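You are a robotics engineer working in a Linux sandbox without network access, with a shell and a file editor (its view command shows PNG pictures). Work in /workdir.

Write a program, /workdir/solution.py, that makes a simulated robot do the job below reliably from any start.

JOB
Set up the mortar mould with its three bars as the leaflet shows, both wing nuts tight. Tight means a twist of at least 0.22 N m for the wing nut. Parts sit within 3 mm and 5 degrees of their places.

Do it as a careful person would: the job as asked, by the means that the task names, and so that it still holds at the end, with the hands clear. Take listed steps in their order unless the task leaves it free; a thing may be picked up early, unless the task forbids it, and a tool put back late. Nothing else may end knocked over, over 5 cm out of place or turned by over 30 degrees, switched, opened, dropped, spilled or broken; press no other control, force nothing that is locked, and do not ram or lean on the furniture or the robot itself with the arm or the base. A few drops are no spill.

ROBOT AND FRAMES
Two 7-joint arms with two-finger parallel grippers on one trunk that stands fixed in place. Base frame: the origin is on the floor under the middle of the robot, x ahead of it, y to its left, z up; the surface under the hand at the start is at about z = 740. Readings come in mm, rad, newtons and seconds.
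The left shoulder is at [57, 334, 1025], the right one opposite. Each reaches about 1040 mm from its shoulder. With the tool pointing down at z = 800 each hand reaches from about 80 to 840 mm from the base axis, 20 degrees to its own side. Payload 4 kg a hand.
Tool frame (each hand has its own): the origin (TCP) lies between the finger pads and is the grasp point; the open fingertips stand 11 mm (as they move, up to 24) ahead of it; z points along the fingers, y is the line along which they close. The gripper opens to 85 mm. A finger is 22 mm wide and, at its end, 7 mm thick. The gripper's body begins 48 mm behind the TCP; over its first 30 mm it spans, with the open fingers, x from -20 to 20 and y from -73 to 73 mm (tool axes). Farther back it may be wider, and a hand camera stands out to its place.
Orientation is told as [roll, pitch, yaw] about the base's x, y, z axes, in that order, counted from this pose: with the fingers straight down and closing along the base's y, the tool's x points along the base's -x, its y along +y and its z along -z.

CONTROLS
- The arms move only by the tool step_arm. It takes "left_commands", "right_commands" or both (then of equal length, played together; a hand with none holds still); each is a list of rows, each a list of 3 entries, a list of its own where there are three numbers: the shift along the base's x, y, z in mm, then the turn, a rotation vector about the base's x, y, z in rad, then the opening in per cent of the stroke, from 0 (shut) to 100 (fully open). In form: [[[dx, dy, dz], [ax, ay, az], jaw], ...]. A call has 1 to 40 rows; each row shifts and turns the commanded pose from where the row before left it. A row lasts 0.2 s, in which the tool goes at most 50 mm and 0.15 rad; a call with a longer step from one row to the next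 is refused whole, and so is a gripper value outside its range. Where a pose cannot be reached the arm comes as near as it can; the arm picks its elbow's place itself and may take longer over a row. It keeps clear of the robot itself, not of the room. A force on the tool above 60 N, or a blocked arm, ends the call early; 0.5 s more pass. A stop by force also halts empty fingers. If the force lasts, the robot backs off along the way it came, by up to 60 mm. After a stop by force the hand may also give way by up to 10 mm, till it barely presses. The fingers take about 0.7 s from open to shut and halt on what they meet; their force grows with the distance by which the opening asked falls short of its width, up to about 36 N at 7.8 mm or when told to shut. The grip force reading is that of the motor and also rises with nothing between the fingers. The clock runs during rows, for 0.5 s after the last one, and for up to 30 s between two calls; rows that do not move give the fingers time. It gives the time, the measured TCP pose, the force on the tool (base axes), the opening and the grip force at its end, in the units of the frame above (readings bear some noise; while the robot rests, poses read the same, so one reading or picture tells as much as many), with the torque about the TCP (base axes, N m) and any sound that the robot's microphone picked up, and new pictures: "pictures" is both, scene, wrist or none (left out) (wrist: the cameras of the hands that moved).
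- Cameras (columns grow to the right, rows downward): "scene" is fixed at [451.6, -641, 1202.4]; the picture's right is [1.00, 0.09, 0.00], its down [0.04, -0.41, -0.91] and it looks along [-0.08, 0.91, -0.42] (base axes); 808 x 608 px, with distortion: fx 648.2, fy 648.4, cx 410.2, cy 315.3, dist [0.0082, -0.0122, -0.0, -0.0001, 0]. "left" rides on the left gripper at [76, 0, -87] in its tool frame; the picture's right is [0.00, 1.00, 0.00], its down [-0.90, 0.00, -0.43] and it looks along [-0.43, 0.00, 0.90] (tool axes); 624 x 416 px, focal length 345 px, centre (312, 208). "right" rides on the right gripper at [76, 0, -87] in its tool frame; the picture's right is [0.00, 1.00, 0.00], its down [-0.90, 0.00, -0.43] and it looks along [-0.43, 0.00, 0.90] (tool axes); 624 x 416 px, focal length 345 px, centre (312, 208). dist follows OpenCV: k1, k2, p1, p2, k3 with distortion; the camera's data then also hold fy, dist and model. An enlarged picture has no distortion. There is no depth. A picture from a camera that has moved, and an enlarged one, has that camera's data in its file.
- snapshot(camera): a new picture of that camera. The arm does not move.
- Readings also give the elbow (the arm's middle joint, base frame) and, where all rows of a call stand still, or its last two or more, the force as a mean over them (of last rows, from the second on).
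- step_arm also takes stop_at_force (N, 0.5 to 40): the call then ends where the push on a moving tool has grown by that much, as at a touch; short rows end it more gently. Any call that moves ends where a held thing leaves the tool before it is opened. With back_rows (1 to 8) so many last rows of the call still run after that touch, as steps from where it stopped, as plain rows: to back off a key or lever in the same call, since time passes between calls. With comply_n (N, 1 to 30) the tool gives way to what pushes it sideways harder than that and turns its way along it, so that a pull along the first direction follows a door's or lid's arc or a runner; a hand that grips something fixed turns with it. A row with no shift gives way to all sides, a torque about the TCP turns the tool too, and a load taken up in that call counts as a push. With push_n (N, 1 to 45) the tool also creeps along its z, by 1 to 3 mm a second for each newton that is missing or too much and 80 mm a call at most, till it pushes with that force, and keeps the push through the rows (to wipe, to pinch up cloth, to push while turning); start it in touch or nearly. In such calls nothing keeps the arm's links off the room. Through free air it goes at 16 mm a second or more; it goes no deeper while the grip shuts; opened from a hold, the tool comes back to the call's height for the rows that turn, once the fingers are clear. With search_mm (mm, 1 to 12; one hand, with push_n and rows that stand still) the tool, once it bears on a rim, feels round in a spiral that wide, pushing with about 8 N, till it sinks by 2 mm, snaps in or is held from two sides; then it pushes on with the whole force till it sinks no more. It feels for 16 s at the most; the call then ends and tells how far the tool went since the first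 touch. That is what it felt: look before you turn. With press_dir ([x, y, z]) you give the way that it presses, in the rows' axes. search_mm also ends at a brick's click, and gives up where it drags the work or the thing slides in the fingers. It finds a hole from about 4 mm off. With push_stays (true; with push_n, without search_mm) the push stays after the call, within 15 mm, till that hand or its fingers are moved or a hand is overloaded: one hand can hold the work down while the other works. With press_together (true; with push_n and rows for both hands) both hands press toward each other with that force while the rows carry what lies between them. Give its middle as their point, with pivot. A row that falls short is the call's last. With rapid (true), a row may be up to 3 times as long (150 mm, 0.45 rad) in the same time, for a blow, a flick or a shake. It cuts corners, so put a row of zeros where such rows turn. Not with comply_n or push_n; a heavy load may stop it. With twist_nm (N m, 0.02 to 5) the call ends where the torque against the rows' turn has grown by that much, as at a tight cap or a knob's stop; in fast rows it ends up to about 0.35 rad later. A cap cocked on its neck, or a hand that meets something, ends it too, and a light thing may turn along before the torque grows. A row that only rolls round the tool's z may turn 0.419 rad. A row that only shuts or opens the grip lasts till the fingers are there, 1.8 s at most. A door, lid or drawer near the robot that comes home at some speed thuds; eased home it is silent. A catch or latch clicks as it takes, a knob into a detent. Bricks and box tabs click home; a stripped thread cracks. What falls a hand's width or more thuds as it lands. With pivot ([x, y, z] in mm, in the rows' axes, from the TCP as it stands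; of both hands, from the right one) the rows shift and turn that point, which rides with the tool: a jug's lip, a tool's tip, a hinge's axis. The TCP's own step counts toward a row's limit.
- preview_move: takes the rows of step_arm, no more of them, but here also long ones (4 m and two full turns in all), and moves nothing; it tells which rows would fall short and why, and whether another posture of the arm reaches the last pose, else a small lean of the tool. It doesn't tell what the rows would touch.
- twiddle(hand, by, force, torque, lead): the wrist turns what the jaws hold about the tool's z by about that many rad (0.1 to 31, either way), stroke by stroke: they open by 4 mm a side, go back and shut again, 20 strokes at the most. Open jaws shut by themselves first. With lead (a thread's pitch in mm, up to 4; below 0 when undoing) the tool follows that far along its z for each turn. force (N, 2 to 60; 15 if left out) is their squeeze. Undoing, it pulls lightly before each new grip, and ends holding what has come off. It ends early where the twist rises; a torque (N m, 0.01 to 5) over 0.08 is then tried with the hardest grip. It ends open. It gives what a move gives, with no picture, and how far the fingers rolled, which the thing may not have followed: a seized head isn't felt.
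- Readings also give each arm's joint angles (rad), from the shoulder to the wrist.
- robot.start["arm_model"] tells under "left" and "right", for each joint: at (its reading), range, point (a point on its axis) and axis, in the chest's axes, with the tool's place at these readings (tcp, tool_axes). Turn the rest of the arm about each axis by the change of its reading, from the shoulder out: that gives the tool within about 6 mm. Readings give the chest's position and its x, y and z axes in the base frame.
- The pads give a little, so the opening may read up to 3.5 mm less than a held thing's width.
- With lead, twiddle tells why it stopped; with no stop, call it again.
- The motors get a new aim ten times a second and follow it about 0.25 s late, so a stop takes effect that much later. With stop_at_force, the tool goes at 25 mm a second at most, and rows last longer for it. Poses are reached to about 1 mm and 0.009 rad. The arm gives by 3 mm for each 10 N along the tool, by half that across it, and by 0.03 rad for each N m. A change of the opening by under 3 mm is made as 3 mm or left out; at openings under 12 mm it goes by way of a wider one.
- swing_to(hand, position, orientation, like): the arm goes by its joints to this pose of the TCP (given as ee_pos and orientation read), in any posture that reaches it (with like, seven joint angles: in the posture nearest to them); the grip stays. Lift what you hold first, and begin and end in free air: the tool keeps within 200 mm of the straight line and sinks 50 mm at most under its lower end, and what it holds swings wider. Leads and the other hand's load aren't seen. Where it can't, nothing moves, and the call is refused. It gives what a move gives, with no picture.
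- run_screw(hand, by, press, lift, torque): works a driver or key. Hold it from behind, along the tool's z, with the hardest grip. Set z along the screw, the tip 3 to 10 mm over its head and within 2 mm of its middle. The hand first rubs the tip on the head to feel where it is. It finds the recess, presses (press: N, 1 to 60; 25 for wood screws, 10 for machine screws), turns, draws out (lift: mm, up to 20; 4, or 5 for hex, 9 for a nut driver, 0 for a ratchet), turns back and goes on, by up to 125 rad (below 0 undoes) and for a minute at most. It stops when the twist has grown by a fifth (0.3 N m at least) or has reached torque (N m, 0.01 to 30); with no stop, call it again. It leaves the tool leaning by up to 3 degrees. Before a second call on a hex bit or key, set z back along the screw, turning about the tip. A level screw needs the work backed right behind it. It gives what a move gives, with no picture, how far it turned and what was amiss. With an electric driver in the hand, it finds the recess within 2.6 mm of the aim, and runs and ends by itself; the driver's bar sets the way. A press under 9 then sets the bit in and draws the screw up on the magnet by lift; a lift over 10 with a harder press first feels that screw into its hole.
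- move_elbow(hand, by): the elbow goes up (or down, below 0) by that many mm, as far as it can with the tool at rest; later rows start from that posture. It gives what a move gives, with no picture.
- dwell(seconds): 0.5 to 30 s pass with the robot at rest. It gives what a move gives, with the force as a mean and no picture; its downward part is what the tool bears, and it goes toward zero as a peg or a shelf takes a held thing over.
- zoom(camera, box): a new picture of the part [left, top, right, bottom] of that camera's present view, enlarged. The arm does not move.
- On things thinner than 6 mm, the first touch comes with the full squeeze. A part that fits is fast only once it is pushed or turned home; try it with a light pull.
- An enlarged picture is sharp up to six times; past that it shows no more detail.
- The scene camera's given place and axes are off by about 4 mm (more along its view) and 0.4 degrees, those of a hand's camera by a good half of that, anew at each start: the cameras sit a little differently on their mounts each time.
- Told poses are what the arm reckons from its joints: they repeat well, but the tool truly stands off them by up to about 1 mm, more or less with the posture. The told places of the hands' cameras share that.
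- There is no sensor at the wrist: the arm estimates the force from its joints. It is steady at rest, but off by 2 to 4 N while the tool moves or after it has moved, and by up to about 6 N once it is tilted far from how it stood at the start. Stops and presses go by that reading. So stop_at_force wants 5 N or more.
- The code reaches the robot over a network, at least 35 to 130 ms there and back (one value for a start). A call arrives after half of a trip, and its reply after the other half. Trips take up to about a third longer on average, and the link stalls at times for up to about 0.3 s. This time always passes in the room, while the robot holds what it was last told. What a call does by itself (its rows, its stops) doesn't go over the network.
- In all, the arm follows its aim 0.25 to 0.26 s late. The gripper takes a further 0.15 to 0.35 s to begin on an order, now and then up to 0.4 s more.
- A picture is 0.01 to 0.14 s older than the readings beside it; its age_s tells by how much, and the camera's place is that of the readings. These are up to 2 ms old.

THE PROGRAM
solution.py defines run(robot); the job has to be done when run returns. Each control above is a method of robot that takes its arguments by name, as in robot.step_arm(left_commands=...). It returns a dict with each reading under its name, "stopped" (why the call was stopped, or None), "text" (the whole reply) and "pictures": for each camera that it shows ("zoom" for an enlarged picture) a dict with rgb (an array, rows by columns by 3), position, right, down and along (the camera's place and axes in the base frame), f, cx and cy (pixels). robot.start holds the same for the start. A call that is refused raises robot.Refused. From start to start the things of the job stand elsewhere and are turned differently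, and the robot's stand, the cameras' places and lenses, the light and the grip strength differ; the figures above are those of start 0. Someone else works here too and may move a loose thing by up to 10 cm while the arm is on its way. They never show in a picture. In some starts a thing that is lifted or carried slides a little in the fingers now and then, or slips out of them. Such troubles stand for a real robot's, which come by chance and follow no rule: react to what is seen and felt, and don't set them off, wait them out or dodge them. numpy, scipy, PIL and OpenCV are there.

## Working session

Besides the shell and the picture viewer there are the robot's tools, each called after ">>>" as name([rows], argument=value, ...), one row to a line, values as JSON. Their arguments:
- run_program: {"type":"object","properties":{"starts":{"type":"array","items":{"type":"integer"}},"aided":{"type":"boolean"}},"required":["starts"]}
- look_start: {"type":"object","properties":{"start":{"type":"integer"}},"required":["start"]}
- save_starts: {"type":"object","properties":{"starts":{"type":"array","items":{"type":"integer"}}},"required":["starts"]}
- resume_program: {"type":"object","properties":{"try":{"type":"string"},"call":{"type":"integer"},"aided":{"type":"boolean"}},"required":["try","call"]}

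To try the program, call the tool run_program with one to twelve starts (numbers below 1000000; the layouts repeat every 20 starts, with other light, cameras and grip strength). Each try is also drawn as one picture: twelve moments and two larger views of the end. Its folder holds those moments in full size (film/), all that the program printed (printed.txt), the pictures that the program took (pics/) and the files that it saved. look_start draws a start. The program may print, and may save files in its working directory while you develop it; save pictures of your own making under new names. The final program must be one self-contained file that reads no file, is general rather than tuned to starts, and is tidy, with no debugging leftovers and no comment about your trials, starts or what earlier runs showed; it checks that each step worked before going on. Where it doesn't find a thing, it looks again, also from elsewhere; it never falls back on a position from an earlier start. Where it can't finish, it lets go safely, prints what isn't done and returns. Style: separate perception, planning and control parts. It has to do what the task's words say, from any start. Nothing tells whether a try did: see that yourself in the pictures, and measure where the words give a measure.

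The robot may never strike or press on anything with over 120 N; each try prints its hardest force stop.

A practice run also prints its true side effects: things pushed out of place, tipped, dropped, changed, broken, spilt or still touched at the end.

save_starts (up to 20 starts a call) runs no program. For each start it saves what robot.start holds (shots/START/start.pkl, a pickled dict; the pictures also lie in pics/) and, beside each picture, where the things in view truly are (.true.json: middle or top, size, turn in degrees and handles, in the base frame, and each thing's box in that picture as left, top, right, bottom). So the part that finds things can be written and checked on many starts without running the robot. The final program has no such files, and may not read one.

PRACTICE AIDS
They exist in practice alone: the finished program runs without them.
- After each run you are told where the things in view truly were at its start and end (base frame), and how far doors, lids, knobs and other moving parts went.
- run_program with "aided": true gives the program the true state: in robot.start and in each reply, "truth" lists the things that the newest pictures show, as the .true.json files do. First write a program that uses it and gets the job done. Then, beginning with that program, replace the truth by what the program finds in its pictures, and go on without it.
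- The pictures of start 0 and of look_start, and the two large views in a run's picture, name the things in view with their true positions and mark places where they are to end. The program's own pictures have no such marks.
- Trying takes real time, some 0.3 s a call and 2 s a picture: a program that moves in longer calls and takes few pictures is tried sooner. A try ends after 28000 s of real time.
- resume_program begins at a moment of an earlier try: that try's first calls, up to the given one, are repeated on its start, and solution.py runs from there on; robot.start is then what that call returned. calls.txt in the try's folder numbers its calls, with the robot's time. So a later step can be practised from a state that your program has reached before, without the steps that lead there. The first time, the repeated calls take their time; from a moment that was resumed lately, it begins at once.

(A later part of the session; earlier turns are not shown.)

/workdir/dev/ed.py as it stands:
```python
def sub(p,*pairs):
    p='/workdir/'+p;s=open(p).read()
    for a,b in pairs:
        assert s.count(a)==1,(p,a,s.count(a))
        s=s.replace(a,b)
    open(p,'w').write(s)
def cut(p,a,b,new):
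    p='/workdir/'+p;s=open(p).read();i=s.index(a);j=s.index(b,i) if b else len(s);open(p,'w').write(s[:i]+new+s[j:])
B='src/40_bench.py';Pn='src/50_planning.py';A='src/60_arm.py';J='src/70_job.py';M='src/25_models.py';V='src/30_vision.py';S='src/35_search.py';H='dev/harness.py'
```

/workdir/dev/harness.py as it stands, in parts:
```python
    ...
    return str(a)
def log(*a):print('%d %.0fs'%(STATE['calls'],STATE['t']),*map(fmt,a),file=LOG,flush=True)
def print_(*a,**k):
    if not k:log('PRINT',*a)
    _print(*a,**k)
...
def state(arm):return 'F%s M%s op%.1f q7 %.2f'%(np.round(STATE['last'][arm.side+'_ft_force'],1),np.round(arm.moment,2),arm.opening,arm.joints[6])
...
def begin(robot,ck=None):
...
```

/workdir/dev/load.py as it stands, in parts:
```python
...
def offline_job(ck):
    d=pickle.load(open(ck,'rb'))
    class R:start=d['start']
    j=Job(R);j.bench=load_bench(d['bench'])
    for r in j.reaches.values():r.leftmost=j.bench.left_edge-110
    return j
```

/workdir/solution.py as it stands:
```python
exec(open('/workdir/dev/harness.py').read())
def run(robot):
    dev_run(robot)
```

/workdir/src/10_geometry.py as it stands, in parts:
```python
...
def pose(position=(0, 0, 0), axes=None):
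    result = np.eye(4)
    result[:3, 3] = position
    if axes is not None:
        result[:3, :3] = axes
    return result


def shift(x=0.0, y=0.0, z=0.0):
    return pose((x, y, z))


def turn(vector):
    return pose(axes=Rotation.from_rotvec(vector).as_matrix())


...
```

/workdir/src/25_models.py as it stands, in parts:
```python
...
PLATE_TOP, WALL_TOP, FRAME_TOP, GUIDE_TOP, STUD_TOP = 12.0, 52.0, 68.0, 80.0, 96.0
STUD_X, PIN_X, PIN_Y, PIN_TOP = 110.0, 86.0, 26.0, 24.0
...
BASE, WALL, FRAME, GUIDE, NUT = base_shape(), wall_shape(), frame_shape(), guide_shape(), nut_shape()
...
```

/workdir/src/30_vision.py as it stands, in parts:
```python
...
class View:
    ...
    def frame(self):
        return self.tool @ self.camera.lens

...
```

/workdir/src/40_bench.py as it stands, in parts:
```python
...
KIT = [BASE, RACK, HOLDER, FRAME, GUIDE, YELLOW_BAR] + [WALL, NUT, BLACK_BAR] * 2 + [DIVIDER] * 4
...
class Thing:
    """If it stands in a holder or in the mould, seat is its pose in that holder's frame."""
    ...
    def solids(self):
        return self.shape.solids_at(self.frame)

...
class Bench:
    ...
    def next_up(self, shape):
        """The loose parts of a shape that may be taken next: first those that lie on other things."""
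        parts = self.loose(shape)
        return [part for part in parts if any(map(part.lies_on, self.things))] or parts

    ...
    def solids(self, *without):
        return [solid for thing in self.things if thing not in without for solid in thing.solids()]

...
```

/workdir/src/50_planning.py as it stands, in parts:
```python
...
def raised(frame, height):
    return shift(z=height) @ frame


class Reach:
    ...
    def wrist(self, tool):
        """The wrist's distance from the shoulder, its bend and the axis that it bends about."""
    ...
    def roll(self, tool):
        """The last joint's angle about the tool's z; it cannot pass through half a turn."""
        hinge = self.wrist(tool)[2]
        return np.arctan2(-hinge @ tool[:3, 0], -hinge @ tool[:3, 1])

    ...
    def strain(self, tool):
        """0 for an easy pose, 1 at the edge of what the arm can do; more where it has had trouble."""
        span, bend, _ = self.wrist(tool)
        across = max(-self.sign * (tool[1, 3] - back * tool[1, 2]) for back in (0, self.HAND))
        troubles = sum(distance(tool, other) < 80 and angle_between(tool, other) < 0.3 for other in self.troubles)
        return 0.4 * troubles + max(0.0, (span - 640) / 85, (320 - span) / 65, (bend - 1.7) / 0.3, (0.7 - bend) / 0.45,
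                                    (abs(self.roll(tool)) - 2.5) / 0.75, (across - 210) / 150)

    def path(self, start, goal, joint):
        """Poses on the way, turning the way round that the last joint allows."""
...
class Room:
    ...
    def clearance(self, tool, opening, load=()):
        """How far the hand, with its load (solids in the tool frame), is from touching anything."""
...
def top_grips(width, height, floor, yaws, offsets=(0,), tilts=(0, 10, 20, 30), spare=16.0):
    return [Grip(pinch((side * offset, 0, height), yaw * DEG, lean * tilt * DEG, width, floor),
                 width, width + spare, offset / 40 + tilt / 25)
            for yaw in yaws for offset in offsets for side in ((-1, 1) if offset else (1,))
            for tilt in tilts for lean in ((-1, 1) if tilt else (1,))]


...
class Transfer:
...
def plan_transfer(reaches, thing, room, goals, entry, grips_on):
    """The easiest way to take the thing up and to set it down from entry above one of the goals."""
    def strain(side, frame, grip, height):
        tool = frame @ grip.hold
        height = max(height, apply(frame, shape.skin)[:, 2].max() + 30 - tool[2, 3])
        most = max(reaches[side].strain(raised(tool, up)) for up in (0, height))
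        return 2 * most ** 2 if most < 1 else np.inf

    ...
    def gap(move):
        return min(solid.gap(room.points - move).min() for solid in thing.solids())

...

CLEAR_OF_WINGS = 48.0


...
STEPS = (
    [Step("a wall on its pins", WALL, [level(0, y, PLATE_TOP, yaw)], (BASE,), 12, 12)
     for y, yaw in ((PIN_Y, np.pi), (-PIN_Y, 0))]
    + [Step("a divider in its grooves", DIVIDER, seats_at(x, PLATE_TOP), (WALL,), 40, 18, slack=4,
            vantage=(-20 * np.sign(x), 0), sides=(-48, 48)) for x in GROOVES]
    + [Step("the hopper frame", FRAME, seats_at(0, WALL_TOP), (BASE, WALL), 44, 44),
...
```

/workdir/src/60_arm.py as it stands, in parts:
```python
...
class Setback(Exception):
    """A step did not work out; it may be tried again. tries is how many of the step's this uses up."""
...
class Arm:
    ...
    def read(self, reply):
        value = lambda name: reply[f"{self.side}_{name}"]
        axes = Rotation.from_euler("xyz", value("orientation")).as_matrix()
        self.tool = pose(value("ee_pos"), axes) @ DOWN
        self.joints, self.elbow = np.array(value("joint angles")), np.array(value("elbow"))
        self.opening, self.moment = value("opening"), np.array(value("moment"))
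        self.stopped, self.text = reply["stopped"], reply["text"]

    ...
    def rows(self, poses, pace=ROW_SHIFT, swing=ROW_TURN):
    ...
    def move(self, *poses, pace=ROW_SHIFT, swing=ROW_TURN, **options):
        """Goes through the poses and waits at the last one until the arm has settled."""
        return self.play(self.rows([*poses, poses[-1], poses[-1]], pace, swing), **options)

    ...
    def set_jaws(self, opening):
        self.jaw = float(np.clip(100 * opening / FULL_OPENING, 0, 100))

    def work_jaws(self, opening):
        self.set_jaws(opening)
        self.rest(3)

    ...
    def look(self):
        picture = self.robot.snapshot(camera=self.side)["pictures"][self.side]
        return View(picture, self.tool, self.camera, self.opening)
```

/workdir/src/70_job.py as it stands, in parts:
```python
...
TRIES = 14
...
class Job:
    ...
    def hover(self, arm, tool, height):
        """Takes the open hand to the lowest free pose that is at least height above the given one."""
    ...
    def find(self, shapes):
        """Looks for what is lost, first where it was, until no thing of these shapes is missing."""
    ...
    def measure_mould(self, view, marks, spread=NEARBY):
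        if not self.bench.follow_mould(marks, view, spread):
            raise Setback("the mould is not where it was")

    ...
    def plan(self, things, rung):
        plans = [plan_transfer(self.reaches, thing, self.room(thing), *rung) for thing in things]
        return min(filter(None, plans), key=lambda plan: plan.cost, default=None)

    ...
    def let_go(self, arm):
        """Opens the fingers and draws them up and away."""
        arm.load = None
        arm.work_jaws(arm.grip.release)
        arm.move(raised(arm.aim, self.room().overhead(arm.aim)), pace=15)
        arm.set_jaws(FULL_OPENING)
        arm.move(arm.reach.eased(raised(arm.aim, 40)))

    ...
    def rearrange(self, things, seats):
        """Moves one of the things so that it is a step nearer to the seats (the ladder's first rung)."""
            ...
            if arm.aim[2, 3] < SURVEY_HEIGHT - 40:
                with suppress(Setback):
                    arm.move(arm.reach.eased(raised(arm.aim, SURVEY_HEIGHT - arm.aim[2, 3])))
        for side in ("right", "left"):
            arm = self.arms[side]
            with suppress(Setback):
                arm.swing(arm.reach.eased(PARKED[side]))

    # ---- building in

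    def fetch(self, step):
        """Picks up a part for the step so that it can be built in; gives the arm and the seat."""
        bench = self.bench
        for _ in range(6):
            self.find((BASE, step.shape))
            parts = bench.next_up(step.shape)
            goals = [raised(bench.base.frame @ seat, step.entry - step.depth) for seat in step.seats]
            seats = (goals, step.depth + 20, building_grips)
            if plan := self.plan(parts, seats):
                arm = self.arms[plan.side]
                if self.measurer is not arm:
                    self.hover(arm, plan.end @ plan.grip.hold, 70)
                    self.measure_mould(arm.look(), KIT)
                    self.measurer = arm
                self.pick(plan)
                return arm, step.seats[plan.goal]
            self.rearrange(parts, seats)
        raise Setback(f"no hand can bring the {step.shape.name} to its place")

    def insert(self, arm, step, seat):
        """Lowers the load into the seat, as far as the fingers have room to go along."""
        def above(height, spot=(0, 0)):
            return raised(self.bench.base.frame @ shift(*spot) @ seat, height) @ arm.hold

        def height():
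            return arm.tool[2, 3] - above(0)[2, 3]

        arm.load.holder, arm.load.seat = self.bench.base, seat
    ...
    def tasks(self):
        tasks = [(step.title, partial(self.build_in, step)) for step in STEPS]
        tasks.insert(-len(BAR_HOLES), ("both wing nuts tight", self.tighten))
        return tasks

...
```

```bash
cd /workdir && W=170 ./lg runs/030_start17 | awk '/== 8/{p=1} p' | grep -v "s #" | head -40; grep -n "def base_shape" -A16 src/25_models.py; sed -n 1,20p src/25_models.py; grep -n "span - " runs/030_start17/solution.py src_old*/50_planning.py src/50_planning.py | cut -c1-170
```

```text
472 1050s == 8 a wing nut on its stud
472 1050s plan 0.0s none wing nut/wing nut
472 1050s plan 0.9s wing nut right 2.05 grip[0.0 14.8 26.3 | -180.0 40.0 90.0] 0
472 1050s plan 0.0s none wing nut
472 1050s plan 0.9s wing nut right 2.05 grip[0.0 14.8 26.3 | -180.0 40.0 90.0] 0
472 1050s plan 0.0s none wing nut
472 1050s plan 0.9s wing nut right 2.05 grip[0.0 14.8 26.3 | -180.0 40.0 90.0] 4
472 1050s plan 0.0s none wing nut
472 1050s plan 0.9s wing nut right 2.05 grip[0.0 14.8 26.3 | -180.0 40.0 90.0] 4
472 1050s plan 0.0s none wing nut
472 1050s plan 0.8s wing nut right 2.05 grip[0.0 14.8 26.3 | -180.0 40.0 90.0] 4
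472 1050s plan 0.0s none wing nut
472 1050s plan 0.8s wing nut right 2.05 grip[0.0 14.8 26.3 | -180.0 40.0 90.0] 8
472 1050s plan 0.0s none wing nut
472 1050s plan 0.8s wing nut right 2.05 grip[0.0 14.8 26.3 | -180.0 40.0 90.0] 8
472 1050s plan 0.0s none wing nut
472 1050s plan 0.8s wing nut right 2.05 grip[0.0 14.8 26.3 | -180.0 40.0 90.0] 8
472 1050s plan 0.0s none wing nut
472 1050s plan 0.7s wing nut right 2.05 grip[0.0 14.8 26.3 | -180.0 40.0 90.0] 11
472 1050s plan 0.0s none wing nut
472 1050s plan 0.7s wing nut right 2.05 grip[0.0 14.8 26.3 | -180.0 40.0 90.0] 15
472 1050s plan 0.0s none wing nut
472 1050s plan 0.7s wing nut right 2.05 grip[0.0 14.8 26.3 | -180.0 40.0 90.0] 15
472 1050s plan 0.0s none wing nut
472 1050s plan 0.7s wing nut right 2.05 grip[0.0 14.8 26.3 | -180.0 40.0 90.0] 19
472 1050s plan 0.0s none wing nut
472 1050s plan 0.7s wing nut right 2.05 grip[0.0 14.8 26.3 | -180.0 40.0 90.0] 19
472 1050s plan 0.0s none wing nut
472 1050s plan 0.7s wing nut right 2.05 grip[0.0 14.8 26.3 | -180.0 40.0 90.0] 19
472 1050s plan 0.0s none wing nut
472 1050s plan 0.7s wing nut right 2.05 grip[0.0 14.8 26.3 | -180.0 40.0 90.0] 19
472 1050s plan 0.0s none wing nut
472 1050s plan 0.7s wing nut right 2.05 grip[0.0 14.8 26.3 | -180.0 40.0 90.0] 19
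472 1050s plan 0.0s none wing nut
472 1050s plan 0.7s wing nut right 2.05 grip[0.0 14.8 26.3 | -180.0 40.0 90.0] 19
472 1050s plan 0.0s none wing nut
472 1050s plan 0.7s wing nut right 2.05 grip[0.0 14.8 26.3 | -180.0 40.0 90.0] 31
472 1050s plan 0.0s none wing nut
472 1050s plan 0.6s wing nut right 2.05 grip[0.0 14.8 26.3 | -180.0 40.0 90.0] 31
472 1050s plan 0.0s none wing nut
13:def base_shape():
14-    shape = Shape("mould base").prism(rectangle(127.6, 49.6), 0, PLATE_TOP)
15-    for end in (-1, 1):
16-        stud = (end * STUD_X, 0)
17-        shape.rod(stud, PLATE_TOP, STUD_TOP - 1, 3.95, rims=(False, False))
18-        shape.rod(stud, STUD_TOP - 1, STUD_TOP, 3.9, 3.1, rims=(False, True))
19-        for side in (-1, 1):
20-            pin = (end * PIN_X, side * PIN_Y)
21-            shape.rod(pin, PLATE_TOP, PIN_TOP - 4, 3, rims=(False, False))
22-            shape.rod(pin, PIN_TOP - 4, PIN_TOP, 3, 1.75, rims=(False, True))
23-    return shape
24-
25-
26-def wall_shape():
27-    """The grooves are on the side of positive y."""
28-    outline = [(-94, -6), (94, -6), (94, 6)]
29-    for x in GROOVES[::-1]:

# A part's frame has its origin under its middle, x along its length and z up as it is built in.
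PLATE_TOP, WALL_TOP, FRAME_TOP, GUIDE_TOP, STUD_TOP = 12.0, 52.0, 68.0, 80.0, 96.0
STUD_X, PIN_X, PIN_Y, PIN_TOP = 110.0, 86.0, 26.0, 24.0
GROOVES = (-72.0, -24.0, 24.0, 72.0)
BAR_HOLES = (-48.0, 0.0, 48.0)
COLLAR_LOW, COLLAR_HIGH = 58.0, 76.0
RACK_SLOTS, HOLDER_HOLES, HOLDER_FLOOR = (-66.0, -22.0, 22.0, 66.0), (-55.0, 0.0, 55.0), 6.0
WING = [(7.0, 2.6), (18.1, 8.4), (19.8, 20.3), (13.0, 21.2), (6.7, 11.2)]
BOSS_RADIUS, BOSS_HEIGHT = 8.4, 11.2


def base_shape():
    shape = Shape("mould base").prism(rectangle(127.6, 49.6), 0, PLATE_TOP)
    for end in (-1, 1):
        stud = (end * STUD_X, 0)
        shape.rod(stud, PLATE_TOP, STUD_TOP - 1, 3.95, rims=(False, False))
        shape.rod(stud, STUD_TOP - 1, STUD_TOP, 3.9, 3.1, rims=(False, True))
        for side in (-1, 1):
            pin = (end * PIN_X, side * PIN_Y)
src_old2/50_planning.py:53:        return max(0.0, (span - 640) / 85, (320 - span) / 65, (bend - 1.7) / 0.3,
src_old3/50_planning.py:53:        return max(0.0, (span - 640) / 85, (320 - span) / 65, (bend - 1.7) / 0.3,
src_old4/50_planning.py:56:        return 0.4 * troubles + max(0.0, (span - 640) / 85, (320 - span) / 65, (bend - 1.7) / 0.3, (0.7 - bend) / 0.45,
src_old5/50_planning.py:56:        return 0.4 * troubles + max(0.0, (span - 640) / 85, (320 - span) / 65, (bend - 1.7) / 0.3, (0.7 - bend) / 0.45,
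src_old6/50_planning.py:56:        return 0.4 * troubles + max(0.0, (span - 640) / 85, (320 - span) / 65, (bend - 1.7) / 0.3, (0.7 - bend) / 0.45,
src_old7/50_planning.py:55:        return 0.4 * troubles + max(0.0, (span - 640) / 85, (320 - span) / 65, (bend - 1.7) / 0.3, (0.7 - bend) / 0.45,
src/50_planning.py:55:        return 0.4 * troubles + max(0.0, (span - 640) / 85, (320 - span) / 65, (bend - 1.7) / 0.3, (0.7 - bend) / 0.45,
```

View /workdir/runs/042_start37/film.png

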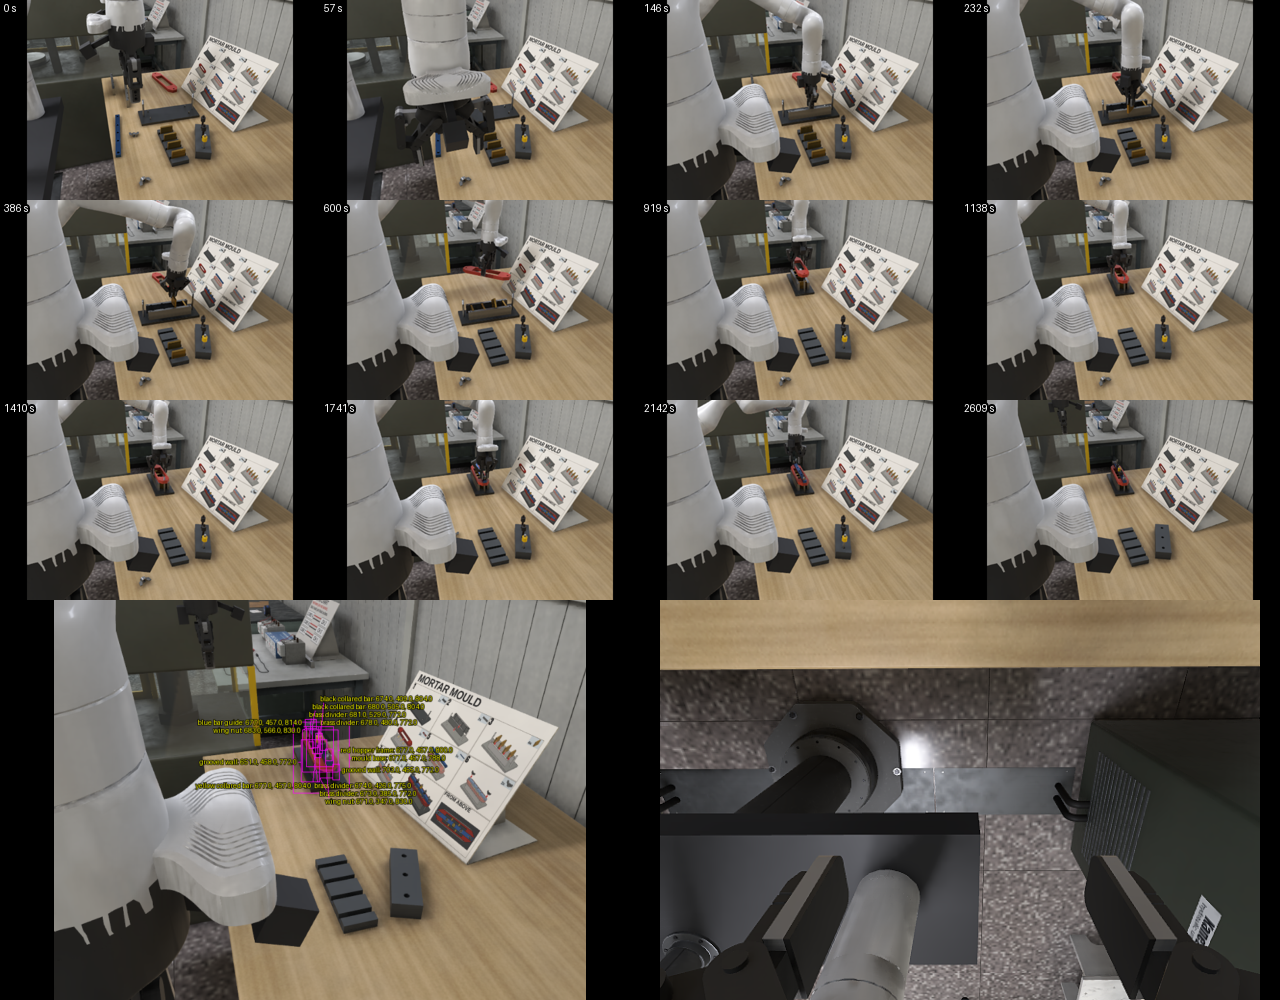

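```bash
cd /workdir && cp -r src src_old8 && cat > /tmp/pv.py <<'EOF'
def probe(robot):
    job=begin(robot,'/workdir/runs/052_start37/ck_8.pkl');arm=job.arms['left'];b=job.bench
    for step in STEPS:
        if step.shape is NUT:
            seat=b.base.frame@step.seats[0];tool=seat@GRIPS[NUT][0].hold
            print('seat',P(seat),'tool',P(tool),'spans',[round(arm.reach.wrist(raised(tool,h))[0],1) for h in(-12,0,16,34,50)])
    far=max((b.base.frame@s.seats[0]@GRIPS[NUT][0].hold for s in STEPS if s.shape is NUT),key=lambda t:t[0,3])
    room=job.room()
    print('clear',[(a,round(room.clearance(far@turn(a*DEG*Z),48)),round(arm.reach.roll(far@turn(a*DEG*Z)),1)) for a in range(0,360,30)])
    far=min((far@turn(a*DEG*Z) for a in range(0,360,30)),key=lambda t:abs(arm.reach.roll(t)))
    job.hover(arm,far,70);print('hover',P(arm.tool),arm.joints)
    for dx in(0,4,8,12,16,24):
        t=shift(x=dx)@raised(far,34)
        r=robot.preview_move(left_commands=arm.rows([t],np.inf,np.pi))
        print(dx,round(arm.reach.wrist(t)[0],1),r['text'][:260])
    for h in(50,34,16):
        try:arm.move(raised(far,h),pace=10)
        except Setback as e:print(e)
        print(h,P(arm.tool),P(arm.aim),arm.joints,state(arm))
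EOF
./devsol "exec(open('/tmp/pv.py').read(),globals());probe(robot)"
```

```text
exec(open('/workdir/dev/harness.py').read())
def run(robot):
    exec(open('/tmp/pv.py').read(),globals());probe(robot)
```

>>> resume_program(try="052_start37", call=215)

```text
start 37: the program ran to its end; ended at 453 s after 12 calls; force stops 0; side effects: none; picture: runs/053_start37/film.png
truly, at the start (base frame, mm): mould base middle [631.0, 156.0, 788.0], turned 178.0 degrees; grooved wall middle [425.0, 495.0, 760.0], turned -92.0 degrees; grooved wall middle [479.0, 360.0, 760.0], turned -95.0 degrees; brass divider middle [580.0, 27.0, 766.0], turned -90.0 degrees; brass divider middle [581.0, -17.0, 766.0], turned -90.0 degrees; brass divider middle [581.0, -61.0, 766.0], turned -90.0 degrees; brass divider middle [581.0, -105.0, 766.0], turned -90.0 degrees; red hopper frame middle [705.0, 463.0, 748.0], turned -79.0 degrees; blue bar guide middle [401.0, 86.0, 746.0], turned -96.0 degrees; black collared bar middle [693.0, -55.0, 788.0], turned -113.0 degrees; yellow collared bar middle [672.0, -105.0, 788.0], turned -113.0 degrees; black collared bar middle [715.0, -4.0, 788.0], turned -113.0 degrees; wing nut middle [460.0, 62.0, 748.0], turned 171.0 degrees; wing nut middle [450.0, -162.0, 748.0], turned 21.0 degrees; divider holder middle [581.0, -39.0, 749.0], turned -90.0 degrees; bar holder middle [693.0, -55.0, 756.0], turned -113.0 degrees
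truly, at the end (base frame, mm): mould base middle [631.0, 156.0, 788.0], turned 178.0 degrees; grooved wall middle [632.0, 182.0, 772.0], turned 178.0 degrees; grooved wall middle [630.0, 130.0, 772.0], turned -2.0 degrees; brass divider middle [655.0, 155.0, 772.0], turned -2.0 degrees; brass divider middle [607.0, 157.0, 772.0], turned -2.0 degrees; brass divider middle [559.0, 159.0, 772.0], turned -3.0 degrees; red hopper frame middle [631.0, 156.0, 800.0], turned -2.0 degrees; blue bar guide middle [631.0, 156.0, 814.0], turned -2.0 degrees; black collared bar middle [693.0, -55.0, 788.0], turned -113.0 degrees; yellow collared bar middle [672.0, -105.0, 788.0], turned -113.0 degrees; black collared bar middle [715.0, -4.0, 788.0], turned -113.0 degrees; wing nut middle [460.0, 62.0, 748.0], turned 171.0 degrees; wing nut middle [450.0, -162.0, 748.0], turned 21.0 degrees; leaflet middle [904.0, 189.0, 873.0], turned -82.0 degrees; bar holder middle [693.0, -55.0, 756.0], turned -113.0 degrees; divider holder middle [581.0, -38.0, 749.0], turned -90.0 degrees
seat [741.1 152.2 820.1 | 0.0 0.0 178.1] tool [741.1 152.2 847.6 | 180.0 -0.0 -1.9] spans [np.float64(716.9), np.float64(719.0), np.float64(722.1), np.float64(726.1), np.float64(729.9)]
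seat [521.2 159.7 820.0 | 0.0 0.0 178.1] tool [521.2 159.7 847.5 | 180.0 -0.0 -1.9] spans [np.float64(509.3), np.float64(512.3), np.float64(516.6), np.float64(522.1), np.float64(527.4)]
clear [(0, 15, np.float64(-0.3)), (30, 6, np.float64(0.3)), (60, 5, np.float64(0.8)), (90, 5, np.float64(1.3)), (120, 5, np.float64(1.8)), (150, 7, np.float64(2.3)), (180, 15, np.float64(2.9)), (210, 6, np.float64(-2.9)), (240, 5, np.float64(-2.4)), (270, 5, np.float64(-1.8)), (300, 5, np.float64(-1.3)), (330, 7, np.float64(-0.8))]
hover [717.4 158.5 918.6 | 179.8 0.1 -31.6] [ 0.21  1.06 -0.17  0.53  0.15  1.56  0.25]
0 726.1 every row is in reach
4 729.8 every row is in reach
8 733.6 every row is in reach
12 737.4 every row is in reach
16 741.1 every row is in reach
24 748.7 left hand would fall short: row 1 (row 1: joint 4 at its end (1 is at the shoulder); short by 12.0 mm and 0.0 rad; no clear posture reaches the last pose from here; it does with the tool turned by [0.052, -0.262, 0.0] rad about the base axes)
50 [740.5 151.7 898.9 | 179.8 0.1 -31.6] [741.1 152.2 897.6 | 180.0 -0.0 -31.9] [ 0.23  1.2  -0.16  0.29  0.15  1.66  0.27] F[ 1.3  1.  -1. ] M[0.11 0.3  0.12] op85.2 q7 0.27
34 [740.4 151.6 882.8 | 179.8 0.1 -31.6] [741.1 152.2 881.6 | 180.0 -0.0 -31.9] [ 0.23  1.19 -0.16  0.35  0.15  1.6   0.27] F[ 1.5  0.4 -0.6] M[0.11 0.32 0.33] op85.2 q7 0.27
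16 [740.0 152.1 864.7 | 179.8 0.1 -31.6] [741.1 152.2 863.6 | 180.0 -0.0 -31.9] [ 0.22  1.19 -0.16  0.41  0.15  1.54  0.26] F[ 1.7 -0.3 -0.3] M[0.06 0.44 0.32] op85.2 q7 0.26
```

```bash
cd /workdir && python3 - <<'EOF'
exec(open('/workdir/dev/ed.py').read())
sub(Pn,
("(span - 640) / 85","(span - 640) / 93"),
('''CLEAR_OF_WINGS = 48.0
''','''STUD_GRIPS = top_grips(8.0, 56, 40, range(0, 360, 90), tilts=(0,))


def plan_pull(reaches, base, room):
    """For a base with a stud out of reach: which hand can take it by the other stud, the tool's pose
    in the base's frame, and a short free shift along its length. None if there is no need or no way."""
    def easiest(end, height):
        holds = [shift(end * STUD_X, 0, height) @ grip.hold for grip in STUD_GRIPS]
        return min(((reaches[side].strain(base.frame @ hold), side, hold) for side in reaches for hold in holds),
                   key=lambda way: way[0])

    for end, length in itertools.product((-1, 1), (45, 30, 15)):
        move = -end * length * base.frame[:3, 0]
        if easiest(end, GUIDE_TOP)[0] > 0.97 and min(solid.gap(room.points - move).min() for solid in base.solids()) > 2:
            return *easiest(-end, 0)[1:], move
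    return None


CLEAR_OF_WINGS = 48.0
'''))
sub(J,
('''    # ---- building in

''','''    # ---- building in

    def bring_within_reach(self):
        """Draws the bare base a little nearer by one stud if no hand could work at the other."""
        self.find((BASE,))
        base = self.bench.base
        if plan := plan_pull(self.reaches, base, self.room(base)):
            side, hold, move = plan
            arm = self.arms[side]
            self.hover(arm, base.frame @ hold, 70)
            self.measure_mould(arm.look(), KIT)
            arm.grip = STUD_GRIPS[0]
            arm.set_jaws(arm.grip.opening)
            if not arm.move(raised(base.frame @ hold, 65), base.frame @ hold, pace=5, stop_at_force=10):
                raise Setback("the hand met something on its way down to the stud")
            arm.work_jaws(0)
            arm.move(pose(move) @ arm.aim, pace=5)
            base.frame = pose(move) @ base.frame
            self.let_go(arm)
            self.measure_mould(arm.look(), KIT)

'''),
('''            self.rearrange(parts, seats)
''','''            if not self.plan([Thing(step.shape, goal) for goal in goals], seats):
                raise Setback(f"no hand can work at the {step.shape.name}'s place", TRIES // 2)
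            self.rearrange(parts, seats)
'''),
('''        tasks = [(step.title, partial(self.build_in, step)) for step in STEPS]
''','''        tasks = [("the base within reach", self.bring_within_reach)]
        tasks += [(step.title, partial(self.build_in, step)) for step in STEPS]
'''))
EOF
./build; awk 'length>120{print FILENAME": "FNR}' src/*.py; sed -n 66,92p src/40_bench.py; grep -n "def follow_mould" -A22 src/40_bench.py; sed -n '/^STEPS/,$p' src/50_planning.py; cat src/90_main.py
```

```text
2264 solution.py
src/50_planning.py: 375

    def solids(self):
        return self.shape.solids_at(self.frame)

    def skin(self):
        return apply(self.frame, self.shape.skin)

    def middle(self):
        return apply(self.frame, self.shape.middle)

    def lies_on(self, other):
        """Whether some of it is right above the other thing, which is not what it stands in."""
        skin = self.skin()
        return other not in (self, self.holder) and any(
            (solid.entry(self.middle() - 1e6 * Z, skin, -0.5) < 1).any() for solid in other.solids())

    def lift(self):
        """How far it has to rise to be clear of what it stands in."""
        sunk = self.holder.skin()[:, 2].max() - self.skin()[:, 2].min() if self.holder else 0.0
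        return 15.0 + max(sunk, 0.0)


def overlap(first, second):
    """How much of the smaller of two things would be within the other, from 0 to 1."""
    def inside(one, other):
        points = apply(one.frame, np.vstack([one.shape.skin, np.tile(one.shape.core, (len(one.shape.skin) // 8, 1))]))
        return np.mean(np.min([solid.gap(points) for solid in other.solids()], axis=0) < -1.5)
318:    def follow_mould(self, shapes, view, spread=NEARBY):
319-        """Measures the mould by its parts of these shapes; tells whether it is still there."""
320-        parts, whole = self.mould(shapes), Shape("mould")
321-        for part in parts:
322-            whole.join(part.shape, pose() if part is self.base else part.seat)
323-        flat = level(*self.base.frame[:2, 3], self.table, yaw_of(self.base.frame))
324-        found = fit(whole, flat, [view], spread, self.solids(*parts), reaches=(6, 3, 2))
325-        if found.support < self.GONE:
326-            self.forget(self.base)
327-            return False
328-        self.put(self.base, found.frame)
329-        return True
330-
331-    def follow_load(self, thing, expected, view):
332-        """Measures a thing that may have slid between the fingers; tells whether it is seen there."""
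333-        spread = IN_HAND * (1, 1, 1, 3, 1, 3) if thing.shape in BARS else IN_HAND
334-        near, far = (fit(thing.shape, expected, [view], spread, axes=view.tool @ shift(z=12),
335-                         reaches=(4, 3, 2), trials=trials)
336-                     for trials in (lattice((3, 0.5), 0, (2, 1), 0, (0.04, 0.02), 0),
337-                                    lattice((8, 1), 0, (12, 1.5), 0, (0.24, 0.03), 0)))
338-        found = far if far.support > near.support + 0.08 else near
339-        thing.frame = found.frame if found.support >= self.GONE else expected
340-        return found.support >= self.GONE
STEPS = (
    [Step("a wall on its pins", WALL, [level(0, y, PLATE_TOP, yaw)], (BASE,), 12, 12)
     for y, yaw in ((PIN_Y, np.pi), (-PIN_Y, 0))]
    + [Step("a divider in its grooves", DIVIDER, seats_at(x, PLATE_TOP), (WALL,), 40, 18, slack=4,
            vantage=(-20 * np.sign(x), 0), sides=(-48, 48)) for x in GROOVES]
    + [Step("the hopper frame", FRAME, seats_at(0, WALL_TOP), (BASE, WALL), 44, 44),
       Step("the bar guide", GUIDE, seats_at(0, FRAME_TOP), (BASE, FRAME), 28, 28)]
    + [Step("a wing nut on its stud", NUT, seats_at(x, GUIDE_TOP, 12), (BASE, FRAME, GUIDE), 16, 9.5, slack=9.5)
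       for x in (-STUD_X, STUD_X)]
    + [Step(f"the {shape.name} in its hole", shape, seats_at(x, GUIDE_TOP - COLLAR_LOW, 12), (GUIDE,), 58, 40,
            vantage=(20, 0)) for shape, x in zip((BLACK_BAR, YELLOW_BAR, BLACK_BAR), BAR_HOLES)])


def run(robot):
    job = Job(robot)
    tasks = job.tasks()
    while tasks and job.carry_out(*tasks[0]):
        tasks.pop(0)
    job.withdraw()
    print("Not done: " + "; ".join(title for title, _ in tasks) if tasks else "The mould is set up.")
```

```bash
cd /workdir && python3 - <<'EOF'
exec(open('/workdir/dev/ed.py').read())
sub(Pn,
('''        if easiest(end, GUIDE_TOP)[0] > 0.97 and min(solid.gap(room.points - move).min() for solid in base.solids()) > 2:
''','''        free = min(solid.gap(room.points - move).min() for solid in base.solids()) > 2
        if free and easiest(end, GUIDE_TOP)[0] > 0.97:
'''))
sub(J,
('''            if not self.plan([Thing(step.shape, goal) for goal in goals], seats):
                raise Setback(f"no hand can work at the {step.shape.name}'s place", TRIES // 2)
''','''            if not any(plan_transfer(self.reaches, Thing(step.shape, goal), self.room(*parts), *seats)
                       for goal in goals):
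                for reach in self.reaches.values():
                    reach.troubles.clear()
                raise Setback(f"no hand can work at the {step.shape.name}'s place", 3)
'''),
('''        raise Setback(f"no hand can bring the {step.shape.name} to its place")''',
 '''        raise Setback(f"no hand can bring the {step.shape.name} to its place", 3)'''))
EOF
./build; awk 'length>120{print FILENAME": "FNR}' src/*.py
cat > /tmp/chk.py <<'EOF'
exec(open('/workdir/dev/load.py').read())
import glob
for run in sorted(glob.glob('/workdir/runs/04[12]_*')+glob.glob('/workdir/runs/052_*')):
    out=[];t0=time.time()
    for i in range(14):
        f=f'{run}/ck_{i}.pkl'
        if not os.path.exists(f) or i in(0,10):continue
        j=offline_job(f);step=STEPS[i-(i>10)];b=j.bench
        if i==1: out.append('pull=%s'%(plan_pull(j.reaches,b.base,j.room(b.base)) is not None))
        parts=b.next_up(step.shape)
        goals=[raised(b.base.frame@s,step.entry-step.depth) for s in step.seats];seats=(goals,step.depth+20,building_grips)
        out.append('ok' if any(plan_transfer(j.reaches,Thing(step.shape,g),j.room(*parts),*seats) for g in goals) else 'FAIL%d'%i)
    print(run[-11:],*out,'%.0fs'%(time.time()-t0))
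EOF
python3 /tmp/chk.py
```

```text
2268 solution.py
041_start26 pull=False ok ok ok ok ok ok ok ok ok ok ok ok 5s
041_start27 pull=False ok ok ok ok ok ok ok ok ok ok ok ok 5s
041_start28 pull=False ok ok ok ok ok ok ok ok ok ok ok ok 4s
041_start29 pull=False ok ok ok ok ok ok ok ok ok ok ok ok 4s
041_start30 pull=False ok ok ok ok ok ok ok ok ok ok ok ok 4s
041_start31 pull=False ok ok ok ok ok ok ok ok ok ok ok ok 4s
041_start32 pull=False ok ok ok ok ok ok ok ok ok ok ok ok 4s
042_start33 pull=False ok ok ok ok ok ok ok ok ok ok ok ok 4s
042_start34 pull=False ok ok ok ok ok ok ok ok ok ok ok ok 4s
042_start35 pull=False ok ok ok ok ok ok ok ok ok ok ok ok 4s
042_start36 pull=False ok ok ok ok ok ok ok ok ok ok ok ok 4s
042_start37 pull=False ok ok ok ok ok ok ok ok ok ok ok ok 4s
042_start38 pull=False ok ok ok ok ok ok ok ok ok ok ok ok 4s
042_start39 pull=False ok ok ok ok ok ok ok ok ok ok ok ok 4s
052_start37 pull=False ok ok ok ok ok ok ok ok 1s
052_start41 pull=False ok ok ok ok ok ok ok ok ok ok ok ok 4s
052_start50 pull=False ok ok ok ok ok ok ok ok ok ok ok ok 4s
052_start51 pull=False ok ok ok ok ok ok ok ok ok ok ok ok 4s
```

```bash
cd /workdir && python3 - <<'EOF'
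exec(open('/workdir/dev/ed.py').read())
sub(H,("def log(*a):print(","def log(*a):\n    if time.process_time()>1300 and not STATE.get('over'):STATE['over']=1;raise RuntimeError('cpu budget')\n    print("))
EOF
./devsol "dev_run(robot,'/workdir/runs/052_start37/ck_8.pkl',9)"
```

```text
exec(open('/workdir/dev/harness.py').read())
def run(robot):
    dev_run(robot,'/workdir/runs/052_start37/ck_8.pkl',9)
```

>>> resume_program(try="052_start37", call=215)

```text
start 37: the program ran to its end; ended at 3203 s after 879 calls; force stops 0; side effects: none; picture: runs/054_start37/film.png
truly, at the start (base frame, mm): mould base middle [631.0, 156.0, 788.0], turned 178.0 degrees; grooved wall middle [425.0, 495.0, 760.0], turned -92.0 degrees; grooved wall middle [479.0, 360.0, 760.0], turned -95.0 degrees; brass divider middle [580.0, 27.0, 766.0], turned -90.0 degrees; brass divider middle [581.0, -17.0, 766.0], turned -90.0 degrees; brass divider middle [581.0, -61.0, 766.0], turned -90.0 degrees; brass divider middle [581.0, -105.0, 766.0], turned -90.0 degrees; red hopper frame middle [705.0, 463.0, 748.0], turned -79.0 degrees; blue bar guide middle [401.0, 86.0, 746.0], turned -96.0 degrees; black collared bar middle [693.0, -55.0, 788.0], turned -113.0 degrees; yellow collared bar middle [672.0, -105.0, 788.0], turned -113.0 degrees; black collared bar middle [715.0, -4.0, 788.0], turned -113.0 degrees; wing nut middle [460.0, 62.0, 748.0], turned 171.0 degrees; wing nut middle [450.0, -162.0, 748.0], turned 21.0 degrees; divider holder middle [581.0, -39.0, 749.0], turned -90.0 degrees; bar holder middle [693.0, -55.0, 756.0], turned -113.0 degrees
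truly, at the end (base frame, mm): mould base middle [631.0, 156.0, 788.0], turned 178.0 degrees; grooved wall middle [632.0, 182.0, 772.0], turned 178.0 degrees; grooved wall middle [630.0, 130.0, 772.0], turned -2.0 degrees; brass divider middle [655.0, 155.0, 772.0], turned -2.0 degrees; brass divider middle [607.0, 157.0, 772.0], turned -2.0 degrees; brass divider middle [559.0, 159.0, 772.0], turned -3.0 degrees; red hopper frame middle [631.0, 156.0, 801.0], turned -2.0 degrees; blue bar guide middle [631.0, 156.0, 815.0], turned -2.0 degrees; black collared bar middle [693.0, -55.0, 788.0], turned -113.0 degrees; yellow collared bar middle [672.0, -105.0, 788.0], turned -113.0 degrees; black collared bar middle [715.0, -4.0, 788.0], turned -113.0 degrees; wing nut middle [521.0, 160.0, 830.0], turned 76.0 degrees; wing nut middle [741.0, 152.0, 832.0], turned -92.0 degrees; divider holder middle [581.0, -38.0, 749.0], turned -90.0 degrees; bar holder middle [693.0, -55.0, 756.0], turned -113.0 degrees
Setback with a wing nut on its stud: the wing nut is not where it was.
Setback with a wing nut on its stud: the hand met something on its way down to the wing nut.
Wing nut 1 holds against 0.9 N m.
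Setback with both wing nuts tight: the wing nut is not in its place.
Wing nut 1 holds against 0.8 N m.
Setback with both wing nuts tight: the wing nut is not in its place.
Wing nut 1 holds against 0.9 N m.
Setback with both wing nuts tight: the wing nut is not in its place.
Setback with both wing nuts tight: the wing nut is not to be seen.
CRASH
```

```bash
cd /workdir; W=190 ./lg | grep -v "s #" | cut -c1-190 | head -90
```

```text
217 445s == 9 a wing nut on its stud
217 445s plan 0.0s none wing nut/wing nut
217 445s plan 0.6s wing nut right 2.06 grip[-0.0 14.8 26.3 | 180.0 40.0 90.0] 0
217 445s plan 0.0s none wing nut
217 445s plan 0.6s wing nut right 2.06 grip[-0.0 14.8 26.3 | 180.0 40.0 90.0] 0
217 445s plan 0.0s none wing nut
217 445s plan 0.6s wing nut right 2.06 grip[-0.0 14.8 26.3 | 180.0 40.0 90.0] 4
217 445s plan 0.0s none wing nut
217 445s plan 0.6s wing nut right 2.06 grip[-0.0 14.8 26.3 | 180.0 40.0 90.0] 4
217 445s plan 0.0s none wing nut
217 445s plan 0.6s wing nut right 2.06 grip[-0.0 14.8 26.3 | 180.0 40.0 90.0] 4
217 445s plan 0.0s none wing nut
217 445s plan 0.6s wing nut right 2.06 grip[-0.0 14.8 26.3 | 180.0 40.0 90.0] 8
217 445s plan 0.0s wing nut left 1.73 grip[0.0 0.0 27.4 | 180.0 0.0 180.0] 0
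229 473s picked F[ 0. 0.6 -1.4] M[ 0.24 -0.23 -0.09] op39.6 q7 2.54
239 491s set down wing nut [450.0 -60.0 740.0 | 0.0 0.0 30.0]
239 491s plan 0.0s wing nut left 1.73 grip[0.0 0.0 27.4 | 180.0 0.0 180.0] 0
251 517s picked F[ 0.5 -0.3 -1. ] M[ 0.17 0.12 -0.03] op16.8 q7 1.58
258 532s inserted [ 1.9 0.4 4. 4.5 -0.5 1.7] F[-2.1 1.2 5.5] M[0.17 0.32 0.16] op16.8 q7 -0.17
262 537s above_seat wing nut 5.39
294 621s ! step_arm stopped in row 9 (left hand): the torque grew by the amount asked; the commanded pose is now the measured one [] [740.8, 152.1, 848.1] [0.9, 0.5, -0.6] False
303 643s ! step_arm stopped in row 16 (left hand): the torque grew by the amount asked; the commanded pose is now the measured one [] [740.6, 151.8, 847.5] [0.1, -1.2, -0.4] False
325 696s screwed: twist 0.00 in 63 calls
325 696s == 10 a wing nut on its stud
325 696s plan 0.0s none wing nut
325 696s plan 0.3s none wing nut
325 696s plan 3.2s wing nut right 2.40 grip[0.0 14.5 18.0 | 90.0 -90.0 0.0] 39
325 696s plan 0.0s none wing nut
325 696s plan 0.4s wing nut right 3.22 grip[0.0 16.3 23.8 | 180.0 -50.0 -90.0] 43
325 696s plan 0.0s wing nut right 0.77 grip[0.0 0.0 27.4 | 180.0 0.0 180.0] 0
336 724s picked F[ 0. 0.9 -0.8] M[0.16 0.09 0.04] op39.6 q7 0.86
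346 740s set down wing nut [529.4 -240.0 748.4 | 90.0 0.0 90.0]
346 740s plan 0.0s none wing nut
346 740s plan 0.4s wing nut right 3.22 grip[0.0 16.3 23.8 | 180.0 -50.0 -90.0] 43
346 740s plan 0.0s wing nut left 0.00 grip[0.0 0.0 27.4 | 180.0 0.0 180.0] 0
349 744s PRINT Setback with a wing nut on its stud: the wing nut is not where it was.
350 746s ! step_arm None ['right hand out of reach, approached as far as the arm can: row 3 (row 3: joint 6 at its end (1 is at the shoulder); short by 32.0 mm and 0.0 rad)'] [541.7, -245.2,
360 772s revise1 edge 630.00 3 views; lost ['wing nut']
360 772s accept wing nut 0.32 [544.4 -243.1 752.9 | -121.7 0.0 -89.3] | rejected wing nut 0.30 wing nut 0.16 wing nut 0.13
360 772s searched in 10s; lost []
360 772s plan 0.0s none wing nut
360 772s plan 0.0s none wing nut
360 772s plan 0.0s none wing nut
360 772s plan 0.4s wing nut right 1.23 grip[-0.0 -19.1 6.2 | -0.0 -58.3 -90.0] 36
360 772s plan 0.0s none wing nut
360 772s plan 0.0s none wing nut
360 772s plan 0.0s none wing nut
360 772s plan 0.4s wing nut right 1.23 grip[-0.0 -19.1 6.2 | -0.0 -58.3 -90.0] 36
360 772s plan 0.0s none wing nut
360 772s plan 0.0s none wing nut
360 772s plan 0.0s none wing nut
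360 772s plan 0.4s wing nut right 1.23 grip[-0.0 -19.1 6.2 | -0.0 -58.3 -90.0] 36
360 772s plan 0.0s none wing nut
360 772s plan 0.0s none wing nut
360 772s plan 0.0s none wing nut
360 772s plan 0.4s wing nut right 1.23 grip[-0.0 -19.1 6.2 | -0.0 -58.3 -90.0] 36
360 772s plan 0.0s none wing nut
360 772s plan 0.0s none wing nut
360 772s plan 0.0s none wing nut
360 772s plan 0.4s wing nut right 1.23 grip[-0.0 -19.1 6.2 | -0.0 -58.3 -90.0] 36
360 772s plan 0.0s none wing nut
360 772s plan 0.0s none wing nut
360 772s plan 0.0s none wing nut
360 772s plan 0.4s wing nut right 1.23 grip[-0.0 -19.1 6.2 | -0.0 -58.3 -90.0] 36
360 772s plan 0.0s none wing nut
360 772s plan 0.0s none wing nut
360 772s plan 0.0s none wing nut
360 772s plan 0.4s wing nut right 1.23 grip[-0.0 -19.1 6.2 | -0.0 -58.3 -90.0] 36
360 772s plan 0.0s none wing nut
360 772s plan 0.0s none wing nut
360 772s plan 0.0s none wing nut
360 772s plan 0.4s wing nut right 1.23 grip[-0.0 -19.1 6.2 | -0.0 -58.3 -90.0] 38
360 772s plan 0.0s none wing nut
360 772s plan 0.0s none wing nut
360 772s plan 0.0s none wing nut
360 772s plan 0.4s wing nut right 1.23 grip[-0.0 -19.1 6.2 | -0.0 -58.3 -90.0] 38
360 772s plan 0.0s none wing nut
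360 772s plan 0.0s none wing nut
360 772s plan 0.0s none wing nut
360 772s plan 0.4s wing nut right 1.23 grip[-0.0 -19.1 6.2 | -0.0 -58.3 -90.0] 38
360 772s plan 0.0s none wing nut
360 772s plan 0.0s none wing nut
360 772s plan 0.0s none wing nut
360 772s plan 0.4s wing nut right 1.23 grip[-0.0 -19.1 6.2 | -0.0 -58.3 -90.0] 50
360 772s plan 0.0s none wing nut
360 772s plan 0.0s none wing nut
360 772s plan 0.0s none wing nut
360 772s plan 0.4s wing nut right 1.23 grip[-0.0 -19.1 6.2 | -0.0 -58.3 -90.0] 50
360 772s plan 0.0s none wing nut
360 772s plan 0.0s none wing nut
```

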